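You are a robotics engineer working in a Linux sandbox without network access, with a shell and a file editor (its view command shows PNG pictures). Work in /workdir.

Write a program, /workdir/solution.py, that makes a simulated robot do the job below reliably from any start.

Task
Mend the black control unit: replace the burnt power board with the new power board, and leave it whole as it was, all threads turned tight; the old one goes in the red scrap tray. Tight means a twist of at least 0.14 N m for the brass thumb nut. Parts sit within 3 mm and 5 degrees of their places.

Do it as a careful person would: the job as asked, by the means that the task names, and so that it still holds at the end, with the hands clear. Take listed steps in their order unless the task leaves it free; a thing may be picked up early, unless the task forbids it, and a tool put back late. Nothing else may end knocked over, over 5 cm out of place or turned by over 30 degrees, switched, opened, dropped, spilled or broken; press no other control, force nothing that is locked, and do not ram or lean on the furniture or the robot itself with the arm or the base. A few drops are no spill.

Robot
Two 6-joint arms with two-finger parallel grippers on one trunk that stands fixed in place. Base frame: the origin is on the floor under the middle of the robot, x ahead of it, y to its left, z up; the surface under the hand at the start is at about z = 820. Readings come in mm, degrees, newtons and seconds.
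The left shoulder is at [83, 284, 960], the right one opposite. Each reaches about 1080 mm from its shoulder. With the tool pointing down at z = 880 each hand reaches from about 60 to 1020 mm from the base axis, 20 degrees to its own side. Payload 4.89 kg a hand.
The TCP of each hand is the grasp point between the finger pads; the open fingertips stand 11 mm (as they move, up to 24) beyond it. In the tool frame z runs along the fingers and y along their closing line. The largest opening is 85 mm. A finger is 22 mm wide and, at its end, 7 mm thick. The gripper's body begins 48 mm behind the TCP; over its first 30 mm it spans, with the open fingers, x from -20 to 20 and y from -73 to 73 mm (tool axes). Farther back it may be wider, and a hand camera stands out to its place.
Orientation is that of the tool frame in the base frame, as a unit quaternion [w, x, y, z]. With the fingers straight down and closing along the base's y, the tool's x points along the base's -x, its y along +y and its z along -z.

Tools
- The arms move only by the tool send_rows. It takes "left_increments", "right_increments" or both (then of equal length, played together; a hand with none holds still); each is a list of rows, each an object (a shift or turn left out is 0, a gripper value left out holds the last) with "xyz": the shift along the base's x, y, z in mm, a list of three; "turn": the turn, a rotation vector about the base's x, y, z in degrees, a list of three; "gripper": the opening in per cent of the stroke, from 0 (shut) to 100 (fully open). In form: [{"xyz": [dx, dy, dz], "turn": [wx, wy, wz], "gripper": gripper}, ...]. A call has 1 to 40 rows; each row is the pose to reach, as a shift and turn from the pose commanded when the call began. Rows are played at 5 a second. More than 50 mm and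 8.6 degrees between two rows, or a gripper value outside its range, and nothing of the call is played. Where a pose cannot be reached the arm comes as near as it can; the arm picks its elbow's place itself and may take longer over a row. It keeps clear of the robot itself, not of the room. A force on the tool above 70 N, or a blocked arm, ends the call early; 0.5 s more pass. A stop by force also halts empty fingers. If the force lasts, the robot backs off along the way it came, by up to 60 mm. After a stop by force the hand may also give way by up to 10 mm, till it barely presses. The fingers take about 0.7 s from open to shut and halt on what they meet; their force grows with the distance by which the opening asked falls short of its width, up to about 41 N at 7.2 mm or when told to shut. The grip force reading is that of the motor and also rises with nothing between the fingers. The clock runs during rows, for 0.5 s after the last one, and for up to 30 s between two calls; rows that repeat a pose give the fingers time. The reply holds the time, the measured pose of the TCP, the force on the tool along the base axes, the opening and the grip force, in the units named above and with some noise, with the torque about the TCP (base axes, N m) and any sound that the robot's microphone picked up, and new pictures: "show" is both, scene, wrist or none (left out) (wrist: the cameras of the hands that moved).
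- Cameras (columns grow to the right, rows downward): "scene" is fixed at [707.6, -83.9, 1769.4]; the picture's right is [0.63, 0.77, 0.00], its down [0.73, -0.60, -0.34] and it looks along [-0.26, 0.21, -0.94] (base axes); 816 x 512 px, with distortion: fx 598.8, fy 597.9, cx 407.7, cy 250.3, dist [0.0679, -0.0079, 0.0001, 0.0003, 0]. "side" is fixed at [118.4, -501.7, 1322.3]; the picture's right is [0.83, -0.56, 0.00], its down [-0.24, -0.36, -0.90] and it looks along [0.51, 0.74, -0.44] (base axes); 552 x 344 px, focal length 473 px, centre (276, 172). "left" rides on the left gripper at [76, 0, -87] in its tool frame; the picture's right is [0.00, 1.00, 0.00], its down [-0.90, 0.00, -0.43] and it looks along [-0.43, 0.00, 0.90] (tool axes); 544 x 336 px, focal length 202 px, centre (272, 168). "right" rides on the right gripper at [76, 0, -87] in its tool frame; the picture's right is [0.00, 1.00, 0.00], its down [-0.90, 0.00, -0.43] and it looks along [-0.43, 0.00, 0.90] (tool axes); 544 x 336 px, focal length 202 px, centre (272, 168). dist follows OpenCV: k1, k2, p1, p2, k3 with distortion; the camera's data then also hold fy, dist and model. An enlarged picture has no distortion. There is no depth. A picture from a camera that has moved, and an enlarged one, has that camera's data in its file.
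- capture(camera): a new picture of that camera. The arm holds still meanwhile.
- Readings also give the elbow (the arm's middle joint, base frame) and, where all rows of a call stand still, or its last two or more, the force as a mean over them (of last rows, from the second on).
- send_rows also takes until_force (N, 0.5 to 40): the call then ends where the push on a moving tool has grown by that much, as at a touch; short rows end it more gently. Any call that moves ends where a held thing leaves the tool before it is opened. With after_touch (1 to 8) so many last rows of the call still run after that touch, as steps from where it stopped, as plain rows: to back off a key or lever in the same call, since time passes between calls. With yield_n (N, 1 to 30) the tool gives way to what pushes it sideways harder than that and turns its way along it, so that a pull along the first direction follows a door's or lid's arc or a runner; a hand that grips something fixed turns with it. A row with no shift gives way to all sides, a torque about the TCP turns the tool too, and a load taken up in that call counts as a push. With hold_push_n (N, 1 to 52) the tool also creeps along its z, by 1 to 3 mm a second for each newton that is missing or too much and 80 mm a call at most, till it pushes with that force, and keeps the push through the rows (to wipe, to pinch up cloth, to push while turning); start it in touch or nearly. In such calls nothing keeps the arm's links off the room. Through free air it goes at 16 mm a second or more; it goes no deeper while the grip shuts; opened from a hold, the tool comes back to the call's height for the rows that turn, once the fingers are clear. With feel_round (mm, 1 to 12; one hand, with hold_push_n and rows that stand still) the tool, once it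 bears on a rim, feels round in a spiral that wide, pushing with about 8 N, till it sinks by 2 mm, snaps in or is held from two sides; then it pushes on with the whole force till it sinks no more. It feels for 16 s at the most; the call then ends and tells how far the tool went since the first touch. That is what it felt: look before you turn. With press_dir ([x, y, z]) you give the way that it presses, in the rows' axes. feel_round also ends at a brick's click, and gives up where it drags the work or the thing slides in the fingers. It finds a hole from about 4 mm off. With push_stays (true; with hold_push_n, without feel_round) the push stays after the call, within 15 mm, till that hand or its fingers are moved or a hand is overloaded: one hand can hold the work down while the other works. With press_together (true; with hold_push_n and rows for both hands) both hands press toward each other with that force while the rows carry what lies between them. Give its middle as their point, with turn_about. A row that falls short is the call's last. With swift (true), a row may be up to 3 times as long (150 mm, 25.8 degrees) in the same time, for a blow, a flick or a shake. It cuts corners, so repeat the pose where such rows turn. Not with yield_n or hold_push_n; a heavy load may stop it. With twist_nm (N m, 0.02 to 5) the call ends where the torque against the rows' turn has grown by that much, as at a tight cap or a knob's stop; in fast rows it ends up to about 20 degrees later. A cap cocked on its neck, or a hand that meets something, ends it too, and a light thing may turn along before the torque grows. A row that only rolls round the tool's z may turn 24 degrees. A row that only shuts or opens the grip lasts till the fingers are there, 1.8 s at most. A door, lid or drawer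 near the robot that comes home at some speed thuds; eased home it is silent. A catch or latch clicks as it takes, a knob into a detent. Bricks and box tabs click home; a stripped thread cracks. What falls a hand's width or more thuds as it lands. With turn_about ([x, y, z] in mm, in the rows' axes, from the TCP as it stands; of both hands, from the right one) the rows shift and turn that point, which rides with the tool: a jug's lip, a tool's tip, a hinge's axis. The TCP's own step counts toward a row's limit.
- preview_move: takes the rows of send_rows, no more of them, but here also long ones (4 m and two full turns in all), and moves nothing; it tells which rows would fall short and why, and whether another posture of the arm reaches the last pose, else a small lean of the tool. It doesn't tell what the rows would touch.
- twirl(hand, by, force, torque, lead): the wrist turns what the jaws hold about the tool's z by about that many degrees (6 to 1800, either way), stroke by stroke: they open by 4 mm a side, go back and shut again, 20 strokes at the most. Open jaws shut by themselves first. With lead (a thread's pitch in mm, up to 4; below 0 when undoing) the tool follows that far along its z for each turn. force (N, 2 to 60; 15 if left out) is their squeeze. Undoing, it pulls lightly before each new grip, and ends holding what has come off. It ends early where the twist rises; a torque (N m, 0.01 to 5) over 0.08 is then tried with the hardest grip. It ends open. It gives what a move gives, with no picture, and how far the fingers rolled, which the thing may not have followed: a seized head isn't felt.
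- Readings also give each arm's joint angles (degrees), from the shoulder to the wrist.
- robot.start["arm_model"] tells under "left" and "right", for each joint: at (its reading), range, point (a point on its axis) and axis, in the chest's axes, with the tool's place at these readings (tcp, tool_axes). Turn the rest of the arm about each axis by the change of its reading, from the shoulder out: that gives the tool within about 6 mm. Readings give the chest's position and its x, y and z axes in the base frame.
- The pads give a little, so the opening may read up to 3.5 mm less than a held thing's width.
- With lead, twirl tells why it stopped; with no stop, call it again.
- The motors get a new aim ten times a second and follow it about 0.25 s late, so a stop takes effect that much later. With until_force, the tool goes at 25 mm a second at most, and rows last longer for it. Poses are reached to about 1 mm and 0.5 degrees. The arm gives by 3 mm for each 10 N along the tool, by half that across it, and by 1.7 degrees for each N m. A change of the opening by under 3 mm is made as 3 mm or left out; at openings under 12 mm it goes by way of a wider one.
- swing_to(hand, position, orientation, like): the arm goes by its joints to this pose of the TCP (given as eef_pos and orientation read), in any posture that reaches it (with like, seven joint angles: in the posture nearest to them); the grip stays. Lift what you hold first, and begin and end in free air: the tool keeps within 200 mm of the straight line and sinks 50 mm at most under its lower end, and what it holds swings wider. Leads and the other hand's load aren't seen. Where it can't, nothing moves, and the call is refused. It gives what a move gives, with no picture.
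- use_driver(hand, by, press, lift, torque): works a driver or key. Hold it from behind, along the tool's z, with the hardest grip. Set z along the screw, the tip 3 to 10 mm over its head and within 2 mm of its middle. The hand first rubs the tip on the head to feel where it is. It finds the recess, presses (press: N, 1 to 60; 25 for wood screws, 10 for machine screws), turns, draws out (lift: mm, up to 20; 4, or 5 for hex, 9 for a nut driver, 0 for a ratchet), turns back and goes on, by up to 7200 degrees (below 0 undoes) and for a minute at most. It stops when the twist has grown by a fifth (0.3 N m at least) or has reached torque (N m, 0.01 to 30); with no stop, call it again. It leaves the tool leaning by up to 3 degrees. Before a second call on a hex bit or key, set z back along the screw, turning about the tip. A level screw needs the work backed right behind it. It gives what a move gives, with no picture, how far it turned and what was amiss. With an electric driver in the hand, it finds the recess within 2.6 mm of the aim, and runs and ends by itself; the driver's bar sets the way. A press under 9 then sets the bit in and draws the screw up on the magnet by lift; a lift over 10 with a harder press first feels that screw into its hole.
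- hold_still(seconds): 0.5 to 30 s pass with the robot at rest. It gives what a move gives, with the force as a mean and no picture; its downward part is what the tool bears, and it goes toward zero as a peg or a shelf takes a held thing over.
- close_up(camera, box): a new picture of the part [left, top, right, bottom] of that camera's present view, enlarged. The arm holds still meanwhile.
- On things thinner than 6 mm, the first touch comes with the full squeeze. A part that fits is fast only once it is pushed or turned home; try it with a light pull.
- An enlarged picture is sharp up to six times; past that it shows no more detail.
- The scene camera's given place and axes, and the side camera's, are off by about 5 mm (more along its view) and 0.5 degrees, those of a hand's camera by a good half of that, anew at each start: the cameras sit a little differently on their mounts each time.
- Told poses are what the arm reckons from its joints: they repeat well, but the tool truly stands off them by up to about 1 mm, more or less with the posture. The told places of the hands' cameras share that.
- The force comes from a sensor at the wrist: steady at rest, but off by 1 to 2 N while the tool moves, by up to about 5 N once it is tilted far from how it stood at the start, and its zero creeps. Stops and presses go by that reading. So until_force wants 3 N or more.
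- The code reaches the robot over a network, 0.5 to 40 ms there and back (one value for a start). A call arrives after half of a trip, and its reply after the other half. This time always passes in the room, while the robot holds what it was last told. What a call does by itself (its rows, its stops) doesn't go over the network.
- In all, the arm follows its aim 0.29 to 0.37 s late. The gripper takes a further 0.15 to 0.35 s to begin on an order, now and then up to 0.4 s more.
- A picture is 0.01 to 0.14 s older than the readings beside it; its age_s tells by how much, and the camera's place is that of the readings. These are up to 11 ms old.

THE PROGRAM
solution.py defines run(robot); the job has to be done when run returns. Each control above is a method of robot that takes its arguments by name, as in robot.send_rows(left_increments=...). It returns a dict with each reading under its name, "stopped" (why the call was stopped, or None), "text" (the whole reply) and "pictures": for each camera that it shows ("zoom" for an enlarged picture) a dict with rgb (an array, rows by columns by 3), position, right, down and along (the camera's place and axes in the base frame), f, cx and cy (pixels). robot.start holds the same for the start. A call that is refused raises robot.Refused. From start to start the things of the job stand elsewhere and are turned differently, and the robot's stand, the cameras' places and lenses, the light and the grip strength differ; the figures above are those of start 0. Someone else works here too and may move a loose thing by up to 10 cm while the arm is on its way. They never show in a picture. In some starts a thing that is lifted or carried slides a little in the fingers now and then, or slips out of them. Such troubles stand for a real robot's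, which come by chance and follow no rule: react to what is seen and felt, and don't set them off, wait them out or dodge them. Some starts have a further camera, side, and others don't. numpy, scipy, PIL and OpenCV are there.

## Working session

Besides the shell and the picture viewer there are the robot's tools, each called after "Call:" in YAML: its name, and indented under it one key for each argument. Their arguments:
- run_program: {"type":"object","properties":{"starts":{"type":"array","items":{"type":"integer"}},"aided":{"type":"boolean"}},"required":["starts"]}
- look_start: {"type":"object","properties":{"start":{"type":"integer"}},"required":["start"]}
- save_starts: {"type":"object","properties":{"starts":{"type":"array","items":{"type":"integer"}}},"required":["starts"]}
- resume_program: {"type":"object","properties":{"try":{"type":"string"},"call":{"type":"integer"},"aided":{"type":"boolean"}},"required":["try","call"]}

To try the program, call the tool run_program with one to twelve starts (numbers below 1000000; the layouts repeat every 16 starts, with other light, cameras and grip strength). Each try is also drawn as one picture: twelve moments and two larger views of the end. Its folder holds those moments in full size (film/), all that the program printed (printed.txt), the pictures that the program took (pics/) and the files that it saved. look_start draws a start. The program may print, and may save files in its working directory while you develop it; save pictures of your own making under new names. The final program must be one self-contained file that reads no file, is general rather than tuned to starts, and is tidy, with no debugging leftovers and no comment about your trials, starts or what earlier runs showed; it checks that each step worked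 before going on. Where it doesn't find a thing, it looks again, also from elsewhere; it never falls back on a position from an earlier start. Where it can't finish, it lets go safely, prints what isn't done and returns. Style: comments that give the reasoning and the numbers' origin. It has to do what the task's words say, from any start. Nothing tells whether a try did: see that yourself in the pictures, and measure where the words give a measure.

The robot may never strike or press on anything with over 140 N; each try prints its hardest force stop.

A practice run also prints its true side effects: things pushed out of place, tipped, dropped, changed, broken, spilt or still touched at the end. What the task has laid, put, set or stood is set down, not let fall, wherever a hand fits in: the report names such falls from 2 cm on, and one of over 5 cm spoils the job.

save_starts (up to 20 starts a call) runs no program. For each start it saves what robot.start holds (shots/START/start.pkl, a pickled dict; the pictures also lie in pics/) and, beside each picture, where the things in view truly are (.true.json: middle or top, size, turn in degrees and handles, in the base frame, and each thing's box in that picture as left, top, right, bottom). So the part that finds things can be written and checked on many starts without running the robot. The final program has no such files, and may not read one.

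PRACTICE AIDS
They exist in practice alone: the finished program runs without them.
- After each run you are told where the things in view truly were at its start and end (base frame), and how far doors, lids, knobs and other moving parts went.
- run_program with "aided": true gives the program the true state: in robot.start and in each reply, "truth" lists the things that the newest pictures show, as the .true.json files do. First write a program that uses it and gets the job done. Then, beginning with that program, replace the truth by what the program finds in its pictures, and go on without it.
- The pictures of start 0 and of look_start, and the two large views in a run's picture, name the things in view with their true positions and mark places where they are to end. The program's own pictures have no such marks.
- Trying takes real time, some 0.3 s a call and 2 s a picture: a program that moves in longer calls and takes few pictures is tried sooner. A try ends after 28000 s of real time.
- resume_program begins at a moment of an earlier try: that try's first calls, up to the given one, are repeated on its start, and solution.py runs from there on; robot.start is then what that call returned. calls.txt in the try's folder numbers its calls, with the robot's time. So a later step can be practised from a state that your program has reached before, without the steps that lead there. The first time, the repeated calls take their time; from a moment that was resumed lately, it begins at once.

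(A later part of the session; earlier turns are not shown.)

```bash
cd /workdir/dev; cat build.sh; wc -l src/*; cat src/70_repair.py
```

```text
cd /workdir; cat dev/src/*.py > dev/final.py; if [ "$1" = final ]; then cp dev/final.py solution.py; else cat dev/final.py dev/debug.py $1 > solution.py; fi; python -c "import solution" && wc -l solution.py
   24 src/00_head.py
   64 src/10_geometry.py
  131 src/20_parts.py
  256 src/30_vision.py
  181 src/40_arm.py
  312 src/50_eyes.py
  403 src/60_handling.py
  138 src/65_holding.py
  315 src/70_repair.py
 1824 total


# ----------------------------------------------------------------------------
# The repair. Each step starts from what it finds, so that it can be tried again.
# ----------------------------------------------------------------------------

PITCH = 1.0             # of the studs' thread
TURNS = 6.1             # from the thread's start to the lid
TIGHT = 0.14            # N m, as the task says


class Repair(Holding):

    def __init__(self, robot):
        super().__init__(robot)
        self.origin = None      # where the unit stood, if it had to be brought nearer

    def find_case(self):
        """Look at the case from straight above, with the hand in line with it."""
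        def vantage():
            hand = self.hand
            options = [self.case.at @ flat(0, 0, TRANSIT, end) @ DOWN for end in (0, 180)]
            options = [T for T in options if hand.reaches(T)]
            if not options:
                return self.overlook(self.case)
            return hand, min(options, key=lambda T: abs(hand.split(T)[5] - hand.split(hand.aim)[5]))

        self.case.shape = UNIT if self.lid.mounted else CASE
        self.find(self.case, vantage)

    def keep_berths(self, drawing_arm):
        """Keep a place free for each part, the hardest to serve first; tells whether all got one.

        The two power boards, if they have to change grips on their way, share one place.
        """
        for thing in self.things:
            thing.berth = None
        for thing, goals, exact in ((self.new, self.seats(self.new), True),
                                    (self.burnt, self.tray_places(), False)):
            if not self.plan(thing, thing.at, goals, exact):
                self.burnt.berth = self.parking(thing, goals, exact).goal
        for thing in (self.logic, self.lid, *self.nuts):
            arms = [self.hand, drawing_arm] if thing is self.logic else [self.hand]
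            thing.berth = next(self.spots(thing, arms), [None])[0]
            if thing.berth is None:
                return False
        return True

    def workable(self, T):
        """Whether the job can be done, with 6 mm of reach to spare, on a unit that stands at T."""
        standing, farther = self.case.at, pose((6, 0, 0)) @ T
        self.note(self.case, T)
        try:
            drawing = self.rim_hold(farther)
            return (drawing and all(self.lid_hold(farther, seat) for seat in NUT_SEATS)
                    and self.keep_berths(drawing[0]))
        except Setback:
            return False
        finally:
            self.note(self.case, standing)

    def bring_near(self):
        """If the two arms cannot work on the unit where it stands, carry it to where they can."""
        case = self.case

        def planner():
            for thing in self.things:
                thing.berth = None
            distance = np.maximum(*(norm(self.grid - arm.base, axis=-1) for arm in self.arms.values()))
            for goals in itertools.islice(self.spots(case, [self.hand], cost=3 * distance), 15):
                for goal in sorted(goals, key=lambda goal: apart(goal, case.at)[1])[:8]:
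                    plan = self.plan(case, case.at, [goal])
                    if plan and self.workable(goal):
                        return plan
            raise Setback('there is no place where both hands can work on the unit')

        self.find_case()
        if not self.workable(case.at):
            if self.origin is None:
                self.origin = case.at
            self.set_down(self.fetch(case, planner))
            self.chart()

    def put_back(self):
        """A unit that is well within the task's 5 cm and 30 degrees of its place is spared another carry."""
        if self.origin is not None and np.any(np.greater(apart(self.origin, self.case.at), (35, 20))):
            self.set_down(self.take(self.case, [self.origin], False))

    def rolls(self, point, start, end, rise=0.0):
        """Steps that roll the upright hand about a point, from one turn of the wrist to another."""
        shares = np.linspace(0, 1, int(np.ceil(abs(end - start) / 23.8)) + 1)[1:]      # 24 degrees a row
        return [(self.hand.upright(point + UP * rise * s, start + (end - start) * s), None) for s in shares]

    def regrip(self, point, start, end, opening):
        """Steps that let go of a nut, turn the wrist back and take it again."""
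        here = self.hand.upright(point, start)
        return [(here, None), (here, NUT.grip_width + 6), *self.rolls(point, start, end),
                (self.hand.upright(point, end), opening)]

    @contextmanager
    def at_nut(self, nut):
        """Have the hand over a nut and the unit held down; gives the ends of the wrist's stroke."""
        self.find_case()
        found = self.lid_hold(self.case.at, nut.seat)
        if not found:
            raise Setback('no second hand can reach the lid to hold it down')
        low, high, hold = found
        hand, before = self.hand, self.case.at
        waiting = hover(hand.upright(nut.at[:3, 3], (low + high) / 2))
        self.travel(hand, waiting, 28)
        with self.holding(hold):
            # Pressing may have shifted it a little; the two hands now hide much of it.
            if not self.confirm(hand.name, self.case, sure=0.25) or max(apart(before, self.case.at)) > 4:
                raise Setback('the unit has moved')
            try:
                yield low, high
            finally:
                self.let_go(hand)
                hand.move(waiting)

    def unscrew(self, nut):
        """Turn a nut off its stud and lift it away."""
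        hand = self.hand
        with self.at_nut(nut) as (low, high):
            travel = (high - low) / 360 * PITCH
            start = apply(nut.at, (0, 0, NUT.grip_z))
            self.straddle(hand, nut, hand.upright(start, low))
            hand.set_fingers(0)
            for stroke in range(int(2 * TURNS * PITCH / travel)):
                point = start + UP * min(stroke * travel, TURNS * PITCH)
                # An opening of 16 mm squeezes with about 25 N.
                steps = self.regrip(point, high, low, 16) if stroke else []
                hand.play(steps + self.rolls(point, low, high, travel))
                if (stroke + 1) * travel > (TURNS + 0.2) * PITCH:
                    self.clasp(hand, nut, lifted(nut.at, TURNS * PITCH))
                    if self.draw():
                        return self.lift()
                    self.load = None
            raise Setback(f'the {nut.name} does not come off')

    def unplug(self, logic):
        """Draw the logic board out; it is a push fit, which holds more than the case weighs."""
        self.find_case()
        found = self.rim_hold(self.case.at)
        if not found:
            raise Setback('no second hand can reach the case to hold it down')
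        arm, grip, hold = found
        self.travel(arm, logic.at @ grip)
        self.grasp(arm, logic, grip)
        with self.holding(hold):
            if not self.draw(10):       # its plug lets go at about 6 N
                raise Setback('the logic board does not come out')
        self.lift()

    def pick_off(self, lid):
        self.find_case()
        self.fetch(lid, lambda: self.parking(lid))

    def remove(self, thing, draw):
        """Take a part off the unit and leave it on the table."""
        if thing.mounted:
            draw(thing)
            self.park()

    def tray_places(self):
        """Either way along the tray, a board fits in it within 18 degrees."""
        return [self.tray.at @ flat(0, 0, TRAY_FLOOR, end + yaw) for end in (0, 180) for yaw in (0, -18, 18)]

    def scrap(self):
        burnt, tray = self.burnt, self.tray
        if burnt.mounted:
            self.find_case()
        self.find(tray)
        self.set_down(self.take(burnt, self.tray_places(), False))
        self.find(tray)
        T = inv(tray.at) @ burnt.at
        if np.any(abs(T[:2, 3]) > np.subtract(TRAY.half, POWER.half[1])) or tilt_of(T) > 6:
            raise Setback('the burnt power board is not in the tray')

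    def insert(self, thing, tips, rest):
        """Bring a part down over studs or pins with their tips at that height, to rest mm over its seat."""
        hand = self.hand
        self.find_case()
        goal = self.take(thing, self.seats(thing), True)
        entry = tips - thing.seat[2, 3]
        # A part that twice seems too high may have slid down in the fingers; a look will then tell.
        for leeway in (1.5, min(SAG, entry - rest - 3)):
            self.carry(goal)
            height = self.lower(goal, entry, exact=True)
            if rest + 1.5 < height < entry + 3:     # it stands on the tips, or the lid's 3 mm lip on the rim
                hand.play([(hand.aim, None)] * 5, hold_push_n=8, feel_round=4)
                self.check_hold()
                height = self.height_over(goal)
            if -2.5 < height - rest < leeway:
                thing.mounted, thing.at = True, goal
                return
        raise Setback(f'the {thing.name} does not go down into its place')

    def leave_seated(self, thing, rest=0.0):
        """Let go of a part in its seat and see that it lies there."""
        self.release(lifted(self.case.at @ thing.seat, rest))
        self.travel(self.hand, self.hand.aim, OPEN)
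        if not (self.confirm(self.hand.name, thing) and self.sits(thing)):
            self.stray = thing
            raise Setback(f'the {thing.name} does not lie in its place')

    def fit_loose(self, thing, tips, rest=0.0):
        """Fit a part that simply rests in its place."""
        if not thing.mounted:
            self.insert(thing, tips, rest)
            self.leave_seated(thing, rest)

    def fit_logic(self):
        """The logic board rests 1 mm high until about 15 N snap it into its plug."""
        hand, logic = self.hand, self.logic
        if logic.mounted:
            self.find_case()
            grip = self.plan(logic, logic.at, [logic.at], True).grip
            self.travel(hand, logic.at @ grip)
            self.grasp(hand, logic, grip)
        else:
            self.insert(logic, STUD_TIP, 1)
        snapped, zero = False, hand.read('force')[2]
        while not snapped and hand.read('force')[2] < zero + 28 and self.height_over(logic.at) > -4:
            snapped = 'snap' in hand.play([(lifted(hand.aim, -depth), None) for depth in (1, 2, 2)])['text']
        pressed = hand.read('force')[2] > zero + 25
        hand.move(hand.tool)
        self.leave_seated(logic)
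        if not (snapped or pressed):
            raise Setback('the logic board does not snap in')

    def tighten(self, point, start):
        """Turn a nut on with the hardest grip, 2 degrees at a time; returns the greatest twist.

        It goes from snug to tight within 4 degrees. Half as much again as the task asks
        covers the sensor's noise and the thread's friction.
        """
        hand, twist = self.hand, 0.0
        zero = hand.read('moment')[2]
        hand.set_fingers(0)
        for turn in np.arange(start - 2, start - 61, -2):
            hand.play([(hand.upright(point, turn), None)] * 2)
            twist = max(twist, hand.read('moment')[2] - zero)
            if twist > 1.5 * TIGHT:
                break
        return twist, turn

    def fit_nut(self, nut):
        hand = self.hand
        self.fit_loose(nut, STUD_TIP, NUT_REST)
        with self.at_nut(nut) as (low, high):
            travel = (high - low) / 360 * PITCH
            point = apply(nut.at, (0, 0, NUT.grip_z + 1))
            self.straddle(hand, nut, hand.upright(point, high))
            turn = high
            for turns in (TURNS + 0.3, 1, 1, 2):
                for _ in range(int(np.ceil(turns * PITCH / travel))):
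                    # 1.5 mm of push start the thread; so light a grip slips once the nut is snug.
                    pushed = point - 1.5 * UP
                    hand.play(self.regrip(point, turn, high, 17) + [(hand.upright(pushed, high), None)]
                              + self.rolls(pushed, high, low, -travel))
                    turn = low
                hand.play(self.regrip(point, turn, high, None) + [(hand.upright(point, high), None)])
                twist, turn = self.tighten(point, high)
                if hand.read('gripper_width') < 14:
                    self.stray = nut
                    raise Setback(f'the {nut.name} has come off its stud')
                if twist > 1.35 * TIGHT:
                    return
            raise Setback(f'the {nut.name} does not come tight')

    def steps(self):
        """What has to be done, in its order: words, method and arguments."""
        return [
            ('find the things', self.survey),
            ('bring the unit within reach', self.bring_near),
            ('calibrate the camera', self.calibrate),
            *((f'take off the {nut.name}', self.remove, nut, self.unscrew) for nut in self.nuts),
            ('take off the lid', self.remove, self.lid, self.pick_off),
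            ('take out the logic board', self.remove, self.logic, self.unplug),
            ('lay the burnt power board in the scrap tray', self.scrap),
            ('fit the new power board', self.fit_loose, self.new, PIN_TIP),
            ('plug in the logic board', self.fit_logic),
            ('put on the lid', self.fit_loose, self.lid, STUD_TIP),
            *((f'screw the {nut.name} tight', self.fit_nut, nut) for nut in self.nuts),
            ('put the unit back', self.put_back),
        ]

    def withdraw(self):
        """Set down what is still held, wherever it first touches, and take both hands away."""
        self.let_go(*self.arms.values())
        if self.load:
            with suppress(Setback):
                self.park()
        if self.load:
            arm = self.load.arm
            arm.feel(lifted(arm.aim, -self.height_over(flat(0, 0, TABLE - 5))), 10)
            self.release(arm.tool @ inv(self.load.grip))
        for arm in self.arms.values():
            self.rest(arm)


def run(robot):
    repair = Repair(robot)
    steps = repair.steps()
    try:
        while steps:
            repair.persist(*steps[0][1:])
            del steps[0]
    except (Setback, robot.Refused) as reason:
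        print(f'Stopped: {reason}. Not done:', '; '.join(step[0] for step in steps))
    try:
        repair.withdraw()
    except (Setback, robot.Refused) as reason:
        print(f'The hands could not be taken away: {reason}.')
```

```bash
cd /workdir/dev; cat src/00_head.py src/10_geometry.py src/20_parts.py src/30_vision.py
```

```text
"""Replace the burnt power board of the black control unit.

The unit is a stack on two threaded studs: power board, logic board, lid and two brass
thumb nuts. The right hand takes it apart, laying each part on bare table, puts the burnt
board in the red tray, and builds it up again on the new board. The left hand holds the
light case down while the nuts are turned and the logic board is drawn.

A part is looked at from close by before it is taken and after it is put down, every move
into contact ends by touch, and a step that has not worked is tried again after whatever
fell has been found and laid flat.
"""

import itertools
from contextlib import contextmanager, suppress
from dataclasses import dataclass

import cv2
import numpy as np
from numpy.linalg import inv, norm
from scipy.ndimage import binary_closing, binary_erosion, distance_transform_edt, gaussian_filter1d, label
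from scipy.optimize import least_squares
from scipy.spatial.transform import Rotation


# ----------------------------------------------------------------------------
# Poses: 4 x 4 matrices in the base frame, in mm and degrees.
# ----------------------------------------------------------------------------

UP = np.array([0.0, 0.0, 1.0])


def pose(xyz=(0, 0, 0), turn=(0, 0, 0)):
    """The pose with this shift and this rotation vector."""
    T = np.eye(4)
    T[:3, :3] = Rotation.from_rotvec(turn, degrees=True).as_matrix()
    T[:3, 3] = xyz
    return T


def flat(x, y, z, yaw=0.0):
    """The pose of a thing that lies level."""
    return pose((x, y, z), (0, 0, yaw))


HALF_TURN = flat(0, 0, 0, 180)


def lifted(T, height):
    return pose((0, 0, height)) @ T


def apply(T, points):
    return np.asarray(points, float) @ T[:3, :3].T + T[:3, 3]


def turn_of(T):
    return Rotation.from_matrix(T[:3, :3]).as_rotvec(degrees=True)


def yaw_of(T):
    return np.degrees(np.arctan2(T[1, 0], T[0, 0]))


def tilt_of(T):
    return np.degrees(np.arccos(np.clip(T[2, 2], -1, 1)))


def levelled(T):
    return flat(*T[:3, 3], yaw_of(T))


def slid(start, T):
    """The pose nearest to T that a thing reaches from start by sliding on its support."""
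    change = inv(start) @ T
    return start @ flat(*change[:2, 3], 0, yaw_of(change))


def apart(A, B):
    """Distance and angle between two poses."""
    return norm(A[:3, 3] - B[:3, 3]), norm(turn_of(inv(A) @ B))


def wrap(angle):
    return (angle + 180) % 360 - 180


def heading(angle):
    return np.array([np.cos(np.radians(angle)), np.sin(np.radians(angle)), 0.0])


# ----------------------------------------------------------------------------
# The parts. All sizes are those of the parts themselves, as measured. A part's
# frame lies in the middle of its underside, with x along its length and z up.
# ----------------------------------------------------------------------------

# Weights on log R, G, B that make a face stand out from what surrounds it.
# Steps in these logs do not change with exposure or colour cast.
CUES = {
    'white': (0.33, 0.33, 0.33), 'dark': (-0.8, -0.2, 0.0),
    'green': (-1.0, 1.3, -0.3), 'blue': (-1.0, 0.0, 1.0),
    'red': (1.0, -1.0, 0.0), 'brass': (0.5, 1.0, -0.5),
}


def box_edge(half, z, cue, at=(0, 0), foot=None, flare=0.0, corner=2.0, step=3.5):
    """Points round a rectangle, a row each: place, foot, outward normal, cue.

    The foot is the edge below it, which forms the outline when seen from that side.
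    On the long sides it stands out by flare.
    """
    rows = []
    for axis, side in itertools.product((0, 1), (-1, 1)):
        run = half[1 - axis] - corner
        for s in np.linspace(-run, run, int(2 * run / step) + 2):
            p, n = np.array([*at, z], float), np.zeros(3)
            p[axis] += side * half[axis]
            p[1 - axis] += s
            n[axis] = side
            rows.append([*p, *(p + axis * flare * n)[:2], z if foot is None else foot,
                         *n, *CUES[cue]])
    return np.array(rows)


def round_edge(radius, z, cue, places=((0, 0),), foot=None, count=12):
    """The same for discs or, with a negative radius, holes."""
    rows = []
    for at, angle in itertools.product(places, np.arange(count) * 360 / count):
        n = heading(angle)
        p = np.array([*at, z]) + radius * n
        rows.append([*p, *p[:2], z if foot is None else foot, *n, *CUES[cue]])
    return np.array(rows)


@dataclass(eq=False)
class Shape:
    half: tuple             # half its length and width
    height: float
    face: float             # height of the face that paint describes
    paint: list             # for the search: colour, weight, half size, middle; later ones cover
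    edges: np.ndarray       # for the fit
    tall: bool = False      # its side walls may hide its outline
    grip_z: float = 0.0     # TCP height at which the fingertips end 3 mm over the face beside the grip
    grip_width: float = 0.0
    margin: tuple = (0, 0)  # room on the table that it needs beyond its half length and width
    pull: float = 3.5       # N; if lifting it takes more, it is caught or the case hangs on it
    blocks: list = None     # half size, middle and top of its solid parts, unless it is one block


STUDS = ((52, 0), (-52, 0))         # the threaded studs, which also guide logic board and lid
PINS = ((34, -21), (-34, -21))      # the power board's locating pins
STUD_TIP, PIN_TIP, RIM, LID_TOP = 60.0, 13.0, 44.0, 47.0

LABEL = box_edge((35.2, 11.1), 6.6, 'white', at=(0, -27), step=2.5)
LID_PAINT = [('table', 0.25, (80, 57), (0, 0)), ('dark', 0.0, (69, 47), (0, 0)),
             ('dark', 0.25, (63, 40), (0, 0)), ('dark', 0.25, (63, 11), (0, -27)),
             ('dark', 0.0, (39, 14), (0, -27)), ('white', 0.3, (34, 10), (0, -27))]
LID = Shape((65, 42), 19, 6, LID_PAINT, np.r_[LABEL, box_edge((65, 42), 6, 'dark', foot=3)],
            grip_z=33, grip_width=20.5, blocks=[((65, 42), (0, 0), 6), ((24, 10), (0, 0), 19)])
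CASE_BLOCKS = [((72, 45), (0, 0), RIM)] + [((2, 2), stud, STUD_TIP) for stud in STUDS]
# The case's cooling fins stand out by 3 mm just under the rim, its connectors by 13 mm at one
# end; the rest of its margin is for the knuckles of a hand that works beside it.
UNIT = Shape((65, 42), 64, 47, LID_PAINT + [('brass', 0.2, (13, 13), stud) for stud in STUDS],
             np.r_[LABEL + np.r_[0, 0, 41, 0, 0, 41, np.zeros(6)],
                   box_edge((65, 42), 47, 'dark', foot=37.7, flare=3, corner=11)],
             tall=True, grip_z=74, grip_width=20.5, margin=(16, 10), pull=9, blocks=CASE_BLOCKS)
# The open case's outline is told by being bluer than the table, for by darkness alone
# the inner edge of its rim would pass for the outer one.
CASE = Shape((65, 42), 60, 43,
             [('table', 0.4, (80, 60), (0, 0)), ('dark', 0.0, (69, 48), (0, 0)),
              ('dark', 0.7, (64, 41), (0, 0)), ('table', -1.0, (52, 26), (0, 0))],
             np.r_[box_edge((65, 42), 42.6, 'blue', foot=37.7, flare=3, corner=11),
                   round_edge(1.6, STUD_TIP + 0.2, 'white', STUDS)],
             tall=True, margin=(16, 10), blocks=CASE_BLOCKS)
LOGIC = Shape((59, 30), 15, 1.7,
              [('blue', -0.6, (68, 39), (0, 0)), ('blue', 1.1, (58, 29), (0, 0)),
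               ('blue', -0.3, (12, 8), (0, 0))],
              np.r_[box_edge((59, 30), 1.7, 'blue', foot=0.5),
                    round_edge(-3.2, 1.7, 'blue', STUDS, foot=0.5),
                    box_edge((12.85, 8.85), 13.8, 'brass', foot=1.7)],
              grip_z=28.7, grip_width=18)
# Holes on one side and capacitors on the other tell which way round a power board lies.
POWER_MARKS = np.r_[round_edge(-2.7, 4, 'green', PINS),
                    round_edge(4.9, 20.3, 'white', ((33.2, 16.1), (-33.2, 16.1)))]
POWER_EDGES = np.r_[box_edge((42, 29), 4, 'green', foot=2.5, step=3), POWER_MARKS,
                    box_edge((21, 4.85), 20.6, 'white', corner=1)]
POWER_PAINT = [('green', -0.6, (51, 38), (0, 0)), ('green', 1.1, (41, 28), (0, 0)),
               ('green', 0.0, (22, 11), (0, 0))]
POWER = Shape((42, 29), 22, 4, POWER_PAINT, POWER_EDGES, grip_z=31.5, grip_width=19)
BURNT = Shape((42, 29), 22, 4, POWER_PAINT + [('green', -0.4, (19, 20), (7, 0))], POWER_EDGES,
              grip_z=31.5, grip_width=19)
NUT = Shape((10, 10), 17, 15, [('brass', -0.6, (19, 19), (0, 0)), ('brass', 0.0, (13, 13), (0, 0)),
                               ('brass', 1.0, (8, 8), (0, 0))],
            np.r_[round_edge(10.05, 17, 'brass', count=32), round_edge(-3.1, 17, 'brass', count=16)],
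            grip_z=31, grip_width=20.4, margin=(14, 14), pull=2.2)      # the margin is for the fingers
# The ends of the nut's collar and of its fluted body, which make its outline however it lies.
NUT_RIMS = np.array([radius * heading(angle) + (0, 0, z) for angle in range(0, 360, 12)
                     for radius, z in ((6.2, 0), (9.9, 4.8), (9.9, 16.3))])
NUT_MIDDLE = 10.0
TUMBLED = 25.0      # tilted by less, a nut rocks back onto its collar
TRAY = Shape((67.5, 50), 22, 21, [('red', -0.6, (78, 60), (0, 0)), ('red', 1.0, (66, 49), (0, 0))],
             box_edge((67.5, 50), 21, 'red', corner=12), tall=True)
TRAY_FLOOR = 4.0

# Where the parts sit in the case.
POWER_SEAT, LOGIC_SEAT, LID_SEAT = pose((0, 0, 4)), pose((0, 0, 27.6)), pose((0, 0, 41))
NUT_SEATS = [pose((*stud, 47)) for stud in STUDS]
NUT_REST = 4.7      # how high over its seat a loose nut rests on the start of the thread


def tipped(angle):
    """The pose of a nut that touches the level z = 0 with its middle over the origin, tipped toward x."""
    T = pose(turn=(0, angle, 0)) @ pose((0, 0, -NUT_MIDDLE))
    return lifted(T, -apply(T, NUT_RIMS)[:, 2].min())


def support(T):
    """The level frame in which a nut at T is so tipped, and the angle."""
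    angle = np.degrees(np.arctan2(-T[2, 0], T[2, 2]))
    return T @ inv(tipped(angle)), angle


# ----------------------------------------------------------------------------
# Seeing: colours find a part roughly, its edges then give its pose.
# ----------------------------------------------------------------------------

class View:
    """An undistorted picture and the pose of the camera that took it."""

    def __init__(self, picture, mount=np.eye(4)):
        self.rgb = np.asarray(picture['rgb'], np.float32)
        self.f = picture['f']
        self.centre = np.array([picture['cx'], picture['cy']]) - 0.5    # counted from a pixel's middle
        self.told = np.eye(4)
        axes = np.array([picture[key] for key in ('right', 'down', 'along')]).T
        self.told[:3, :3] = Rotation.from_matrix(axes).as_matrix()
        self.told[:3, 3] = picture['position']
        self.mount = mount      # how the camera really sits, against its told pose

    def project(self, points, mount=None):
        """Pixels of base-frame points, and the size of a pixel there in mm."""
        camera = self.told @ (self.mount if mount is None else mount)
        local = (np.asarray(points) - camera[:3, 3]) @ camera[:3, :3]
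        pixel = np.maximum(local[..., 2], 1.0) / self.f
        return self.centre + local[..., :2] / pixel[..., None], pixel

    def holds(self, uv, margin=1):
        size = np.array(self.rgb.shape[1::-1])
        return np.all((uv >= margin) & (uv <= size - 1 - margin), axis=-1)

    def sample(self, uv):
        uv = uv.astype(np.float32)
        return cv2.remap(self.rgb, uv[..., 0], uv[..., 1], cv2.INTER_LINEAR,
                         borderMode=cv2.BORDER_REPLICATE)

    def colours(self, grid):
        """For each colour, how well (0 to 1) the points of a grid show it.

        Colours are judged against the tan table top, which takes out exposure and colour cast.
        """
        def tones(rgb):
            r, g, b = np.moveaxis(np.log(cv2.GaussianBlur(rgb, (0, 0), 0.7) + 8), -1, 0)
            return np.array([(r + g + b) / 3, r - g, g - b])

        def ramp(value, zero, one):
            return np.clip((value - zero) / (one - zero), 0, 1)

        all_over = tones(self.rgb)
        tan = (all_over[0] > 4) & (abs(all_over[1] - 0.3) < 0.18) & (abs(all_over[2] - 0.35) < 0.22)
        table = np.median(all_over[:, tan], axis=1) if tan.mean() > 0.02 else [4.95, 0.22, 0.29]
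        uv = self.project(grid)[0]
        rgb = self.sample(uv)
        light, red, yellow = tones(rgb) - np.reshape(table, (3, 1, 1))
        # The table is redder than grey by 0.22 and yellower by 0.29.
        grey = ramp(np.hypot(red + 0.22, yellow + 0.29), 0.26, 0.16)
        maps = {
            'table': ramp(np.hypot(red, yellow), 0.19, 0.09) * ramp(abs(light + 0.2), 0.72, 0.52),
            'dark': grey * ramp(light, 0.15, -0.1),
            'white': grey * ramp(light, 0.0, 0.25),
            'green': ramp(red, -0.27, -0.4) * ramp(yellow, -0.3, -0.2),
            'blue': ramp(yellow, -0.42, -0.55) * ramp(red, -0.2, -0.3),
            'red': ramp(red, 0.2, 0.35) * ramp(yellow, 0.05, -0.05),
            'brass': ramp(yellow, 0.08, 0.22) * ramp(abs(red), 0.4, 0.25),
            'brass or glare': (yellow > 0.3) & (red > -0.35) | (rgb[..., :2].min(axis=-1) > 249),
        }
        return {name: (value * self.holds(uv)).astype(np.float32) for name, value in maps.items()}


def level_grid(middle, radius, z, cell):
    steps = np.arange(-radius, radius + 1, cell)
    x, y = np.meshgrid(middle[0] + steps, middle[1] + steps)
    return np.stack([x, y, np.full_like(x, z)], axis=-1)


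def seek(view, shape, middle, radius, z):
    """Likely poses, best first, of a part that lies level at height z: (score, pose) pairs."""
    cell = 1.5 if shape is NUT else 3.0
    grid = level_grid(middle, radius + shape.half[0], z + shape.face, cell)
    maps = view.colours(grid)
    around = level_grid((0, 0), cell * np.ceil(norm(shape.paint[0][2]) / cell), 0, cell)
    yaws = [0] if shape is NUT else range(0, 360, 8)
    scores = []
    for yaw in yaws:
        local = apply(flat(0, 0, 0, -yaw), around)[..., :2]
        owner = np.full(local.shape[:2], -1)
        for i, (_, _, half, at) in enumerate(shape.paint):
            owner[np.all(abs(local - at) <= half, axis=-1)] = i
        kernels = {}
        for i, (colour, weight, _, _) in enumerate(shape.paint):
            kernels[colour] = kernels.get(colour, 0) + weight * (owner == i) / np.sum(owner == i)
        scores.append(sum(cv2.filter2D(maps[colour], -1, kernel, borderType=cv2.BORDER_CONSTANT)
                          for colour, kernel in kernels.items()))
    best, turn = np.max(scores, axis=0), np.argmax(scores, axis=0)
    found = []
    while len(found) < 3 and best.max() > 0.3:
        at = np.unravel_index(best.argmax(), best.shape)
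        found.append((best[at], flat(*grid[at][:2], z, yaws[turn[at]])))
        best[norm(grid - grid[at], axis=-1) < 1.6 * shape.half[1]] = 0
    return found


def match_edges(view, edges, T, reach):
    """Seek each edge point of a part at T in the picture, up to reach mm across its edge.

    Returns the points (part frame), where they were found, the edges' normals in the
    picture, which points are in view and which were found.
    """
    top, foot, outward, cue = (edges[:, i:i + 3] for i in (0, 3, 6, 9))
    uv, pixel = view.project(apply(T, top))
    along = view.project(apply(T, top + np.cross(UP, outward)))[0] - uv
    along /= norm(along, axis=1, keepdims=True) + 1e-9
    across = along[:, ::-1] * (-1, 1)
    foot_uv = view.project(apply(T, foot))[0]
    use_foot = np.sum((foot_uv - uv) * across, axis=1, keepdims=True) > 0
    points, uv = np.where(use_foot, foot, top), np.where(use_foot, foot_uv, uv)
    shown = view.holds(uv, margin=4)

    span = max(reach / np.median(pixel), 2.0)
    step = max(0.5, span / 30)
    offsets = np.arange(-np.ceil(span / step) - 6, np.ceil(span / step) + 7) * step
    line = uv[:, None] + offsets[None, :, None] * across[:, None]
    colour = np.mean([view.sample(line + k * along[:, None]) for k in (-1.2, 0, 1.2)], axis=0)
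    # The 8 grey levels added keep the grain of black faces from counting as an edge.
    level = np.einsum('nkc,nc->nk', np.log(colour + 8), cue)
    fall = -5 * gaussian_filter1d(level, 2.0, axis=1, order=1)      # about the step's height
    peak = (fall >= np.roll(fall, 1, 1)) & (fall >= np.roll(fall, -1, 1)) & (abs(offsets) <= span)
    merit = peak * np.sqrt(np.maximum(fall, 0)) * np.exp(-0.35 * (offsets / span) ** 2)
    best = np.argmax(merit, axis=1)
    found = shown & ((fall * peak)[np.arange(len(edges)), best] > 0.15)
    # Logs pull an edge toward its dark side, so its place is taken from the plain colours.
    change = np.sum(gaussian_filter1d(colour, 1.0, axis=1, order=1) ** 2, axis=2)
    weight = (change + 1e-6) * (abs(np.arange(len(offsets)) - best[:, None]) <= 4)
    place = uv + (weight @ offsets / weight.sum(axis=1))[:, None] * across
    return points, place, across, shown, found


def edge_misfit(view, matched, T, mount=None):
    """How far, in pixels, each point that was found lies off its edge."""
    points, place, across, _, found = matched
    return found * np.sum((view.project(apply(T, points), mount)[0] - place) * across, axis=1)


def clear_edges(view, shape, T):
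    """The edges of a part, less those of its outline behind which its own wall shows."""
    if not shape.tall:
        return shape.edges
    place, outward = shape.edges[:, :3], shape.edges[:, 6:9]
    outline = np.any(abs(place[:, :2]) >= shape.half, axis=1)
    facing = np.sum((apply(inv(T), view.told[:3, 3]) - place) * outward, axis=1) > -3
    return shape.edges[~(outline & facing)]


def agreement(view, edges, T):
    """The share of a part's edge points that the picture bears out.

    It is the lesser of two shares, along and across the part, because a part
    that has shifted lengthwise still bears out its long sides.
    """
    matched = match_edges(view, edges, T, 1.0)
    shown, found = matched[3:]
    tolerance = max(1.5, 0.4 / view.project(T[:3, 3])[1])
    good = found & (abs(edge_misfit(view, matched, T)) < tolerance)
    weight = edges[:, 6:8] ** 2
    return np.min(good @ weight / np.maximum(shown @ weight, weight.sum(axis=0) / 2 + 1))


def fit(views, shape, guess, slack, reach, calibrate=False):
    """Move a part's pose until its edges lie on those in the pictures; returns pose and agreement.

    slack: how far the guess may be off along and about the part's axes (mm, degrees).
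    reach: how far from the guess edges are sought at first (mm).
    With calibrate, the mount of the views' camera is fitted too.
    """
    # The mount's slack is the stated error of a hand's camera.
    slack = np.array([*slack, *([3, 3, 3, 0.4, 0.4, 0.4] if calibrate else [])], float)
    edges = [clear_edges(view, shape, guess) for view in views]
    x = np.zeros(len(slack))

    def unpack(x):
        d = x * slack
        return guess @ pose(d[:3], d[3:6]), pose(d[6:9], d[9:]) if calibrate else None

    def misfit(x):
        T, mount = unpack(x)
        return np.concatenate([edge_misfit(v, m, T, mount) for v, m in zip(views, matches)])

    for reach in np.r_[np.geomspace(reach, 1.0, 4), 1.0]:
        T = unpack(x)[0]
        matches = [match_edges(v, e, T, reach) for v, e in zip(views, edges)]
        # Ever narrower weights let go of points that fell on fingers, shadows or other things.
        widest = max(1.0, 0.5 * reach / views[0].project(T[:3, 3])[1])
        for width in np.geomspace(widest, max(0.7, widest / 4), 4):
            weight = 1 / (1 + (misfit(x) / width) ** 2) / width
            x = least_squares(lambda x: np.r_[misfit(x) * weight, x], x, method='lm', max_nfev=40).x
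        if calibrate:
            for view in views:
                view.mount = unpack(x)[1]
    T = unpack(x)[0]
    return T, np.mean([agreement(v, e, T) for v, e in zip(views, edges)])


def fit_outline(views, guess):
    """The pose of a nut that may have tipped over, from the brass blobs near a guess, or None.

    Blob and nut are compared by how far they extend in 36 directions of each picture.
    """
    middle = apply(guess, (0, 0, NUT_MIDDLE))
    grid = level_grid(middle, 40, middle[2], 0.4)
    directions = np.array([heading(angle)[:2] for angle in range(0, 360, 10)]).T
    extents = []
    for view in views:
        blobs = label(binary_closing(view.colours(grid)['brass or glare'], iterations=5))[0]
        weights = np.bincount(blobs.ravel(), np.exp(-norm(grid - middle, axis=-1) / 10).ravel())[1:]
        if not weights.size:
            return None
        extents.append((view.project(grid[blobs == weights.argmax() + 1])[0] @ directions).max(axis=0))

    def misfit(x):
        rims = apply(flat(*x[:4]) @ tipped(x[4]), NUT_RIMS)
        shown = [view.project(rims) for view in views]
        return np.concatenate([((uv @ directions).max(axis=0) - extent) * pixel.mean()
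                               for (uv, pixel), extent in zip(shown, extents)])

    # It rests on its collar, on collar and body at 53 degrees, or on its side. On its head,
    # it has the same outline from above as upright.
    level, angle = support(guess)
    starts = [(yaw_of(level), angle), (0, 180 * (angle > 135)), *itertools.product(range(0, 360, 45), (53, 90))]
    fits = [least_squares(lambda x: np.r_[misfit(x), (x[2] - level[2, 3]) / 8, (x[3:] - start) / (100, 20)],
                          [*level[:3, 3], *start], x_scale=(1, 1, 1, 5, 5),
                          loss='cauchy', f_scale=0.5, max_nfev=25) for start in starts]
    fits[0].cost *= 0.6     # one picture may leave it open which way the nut leans
    x = min(fits, key=lambda found: found.cost).x
    if np.percentile(abs(misfit(x)), 70) > 0.7 or abs(x[2] - level[2, 3]) > 20:
        return None
    x[3:] = x[3] + 180 * (wrap(x[4]) < 0), abs(wrap(x[4]))
    if abs(x[4] - 90) > 90 - TUMBLED:       # it stands on one of its ends
        end = 180 * round(x[4] / 180)
        x[2:] = x[2] + apply(tipped(x[4]) - tipped(end), UP * NUT_MIDDLE)[2], yaw_of(level), end
    if len(views) == 1:     # one picture tells its distance badly, so it keeps its height
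        way = x[:3] + UP * NUT_MIDDLE - views[0].told[:3, 3]
        x[:3] += way * (level[2, 3] - x[2]) / way[2]
    return flat(*x[:4]) @ tipped(x[4])


def bare_table(view, grid):
    """Which points of a grid on the table, with their neighbours, show bare table top."""
    # Seen coarsely or at a flat angle, a small thing such as a fuse would be missed.
    way = view.told[:3, 3] - grid
    sharp = view.project(grid)[1] * norm(way, axis=-1) / np.maximum(way[..., 2], 1) < 3.5
    return binary_erosion(sharp & (view.colours(grid)['table'] > 0.6))


def islands(bare, largest):
    """The patches of fewer than that many points that lie amid bare table."""
    patches = label(~bare)[0]
    return ~bare & (np.bincount(patches.ravel())[patches] < largest)
```

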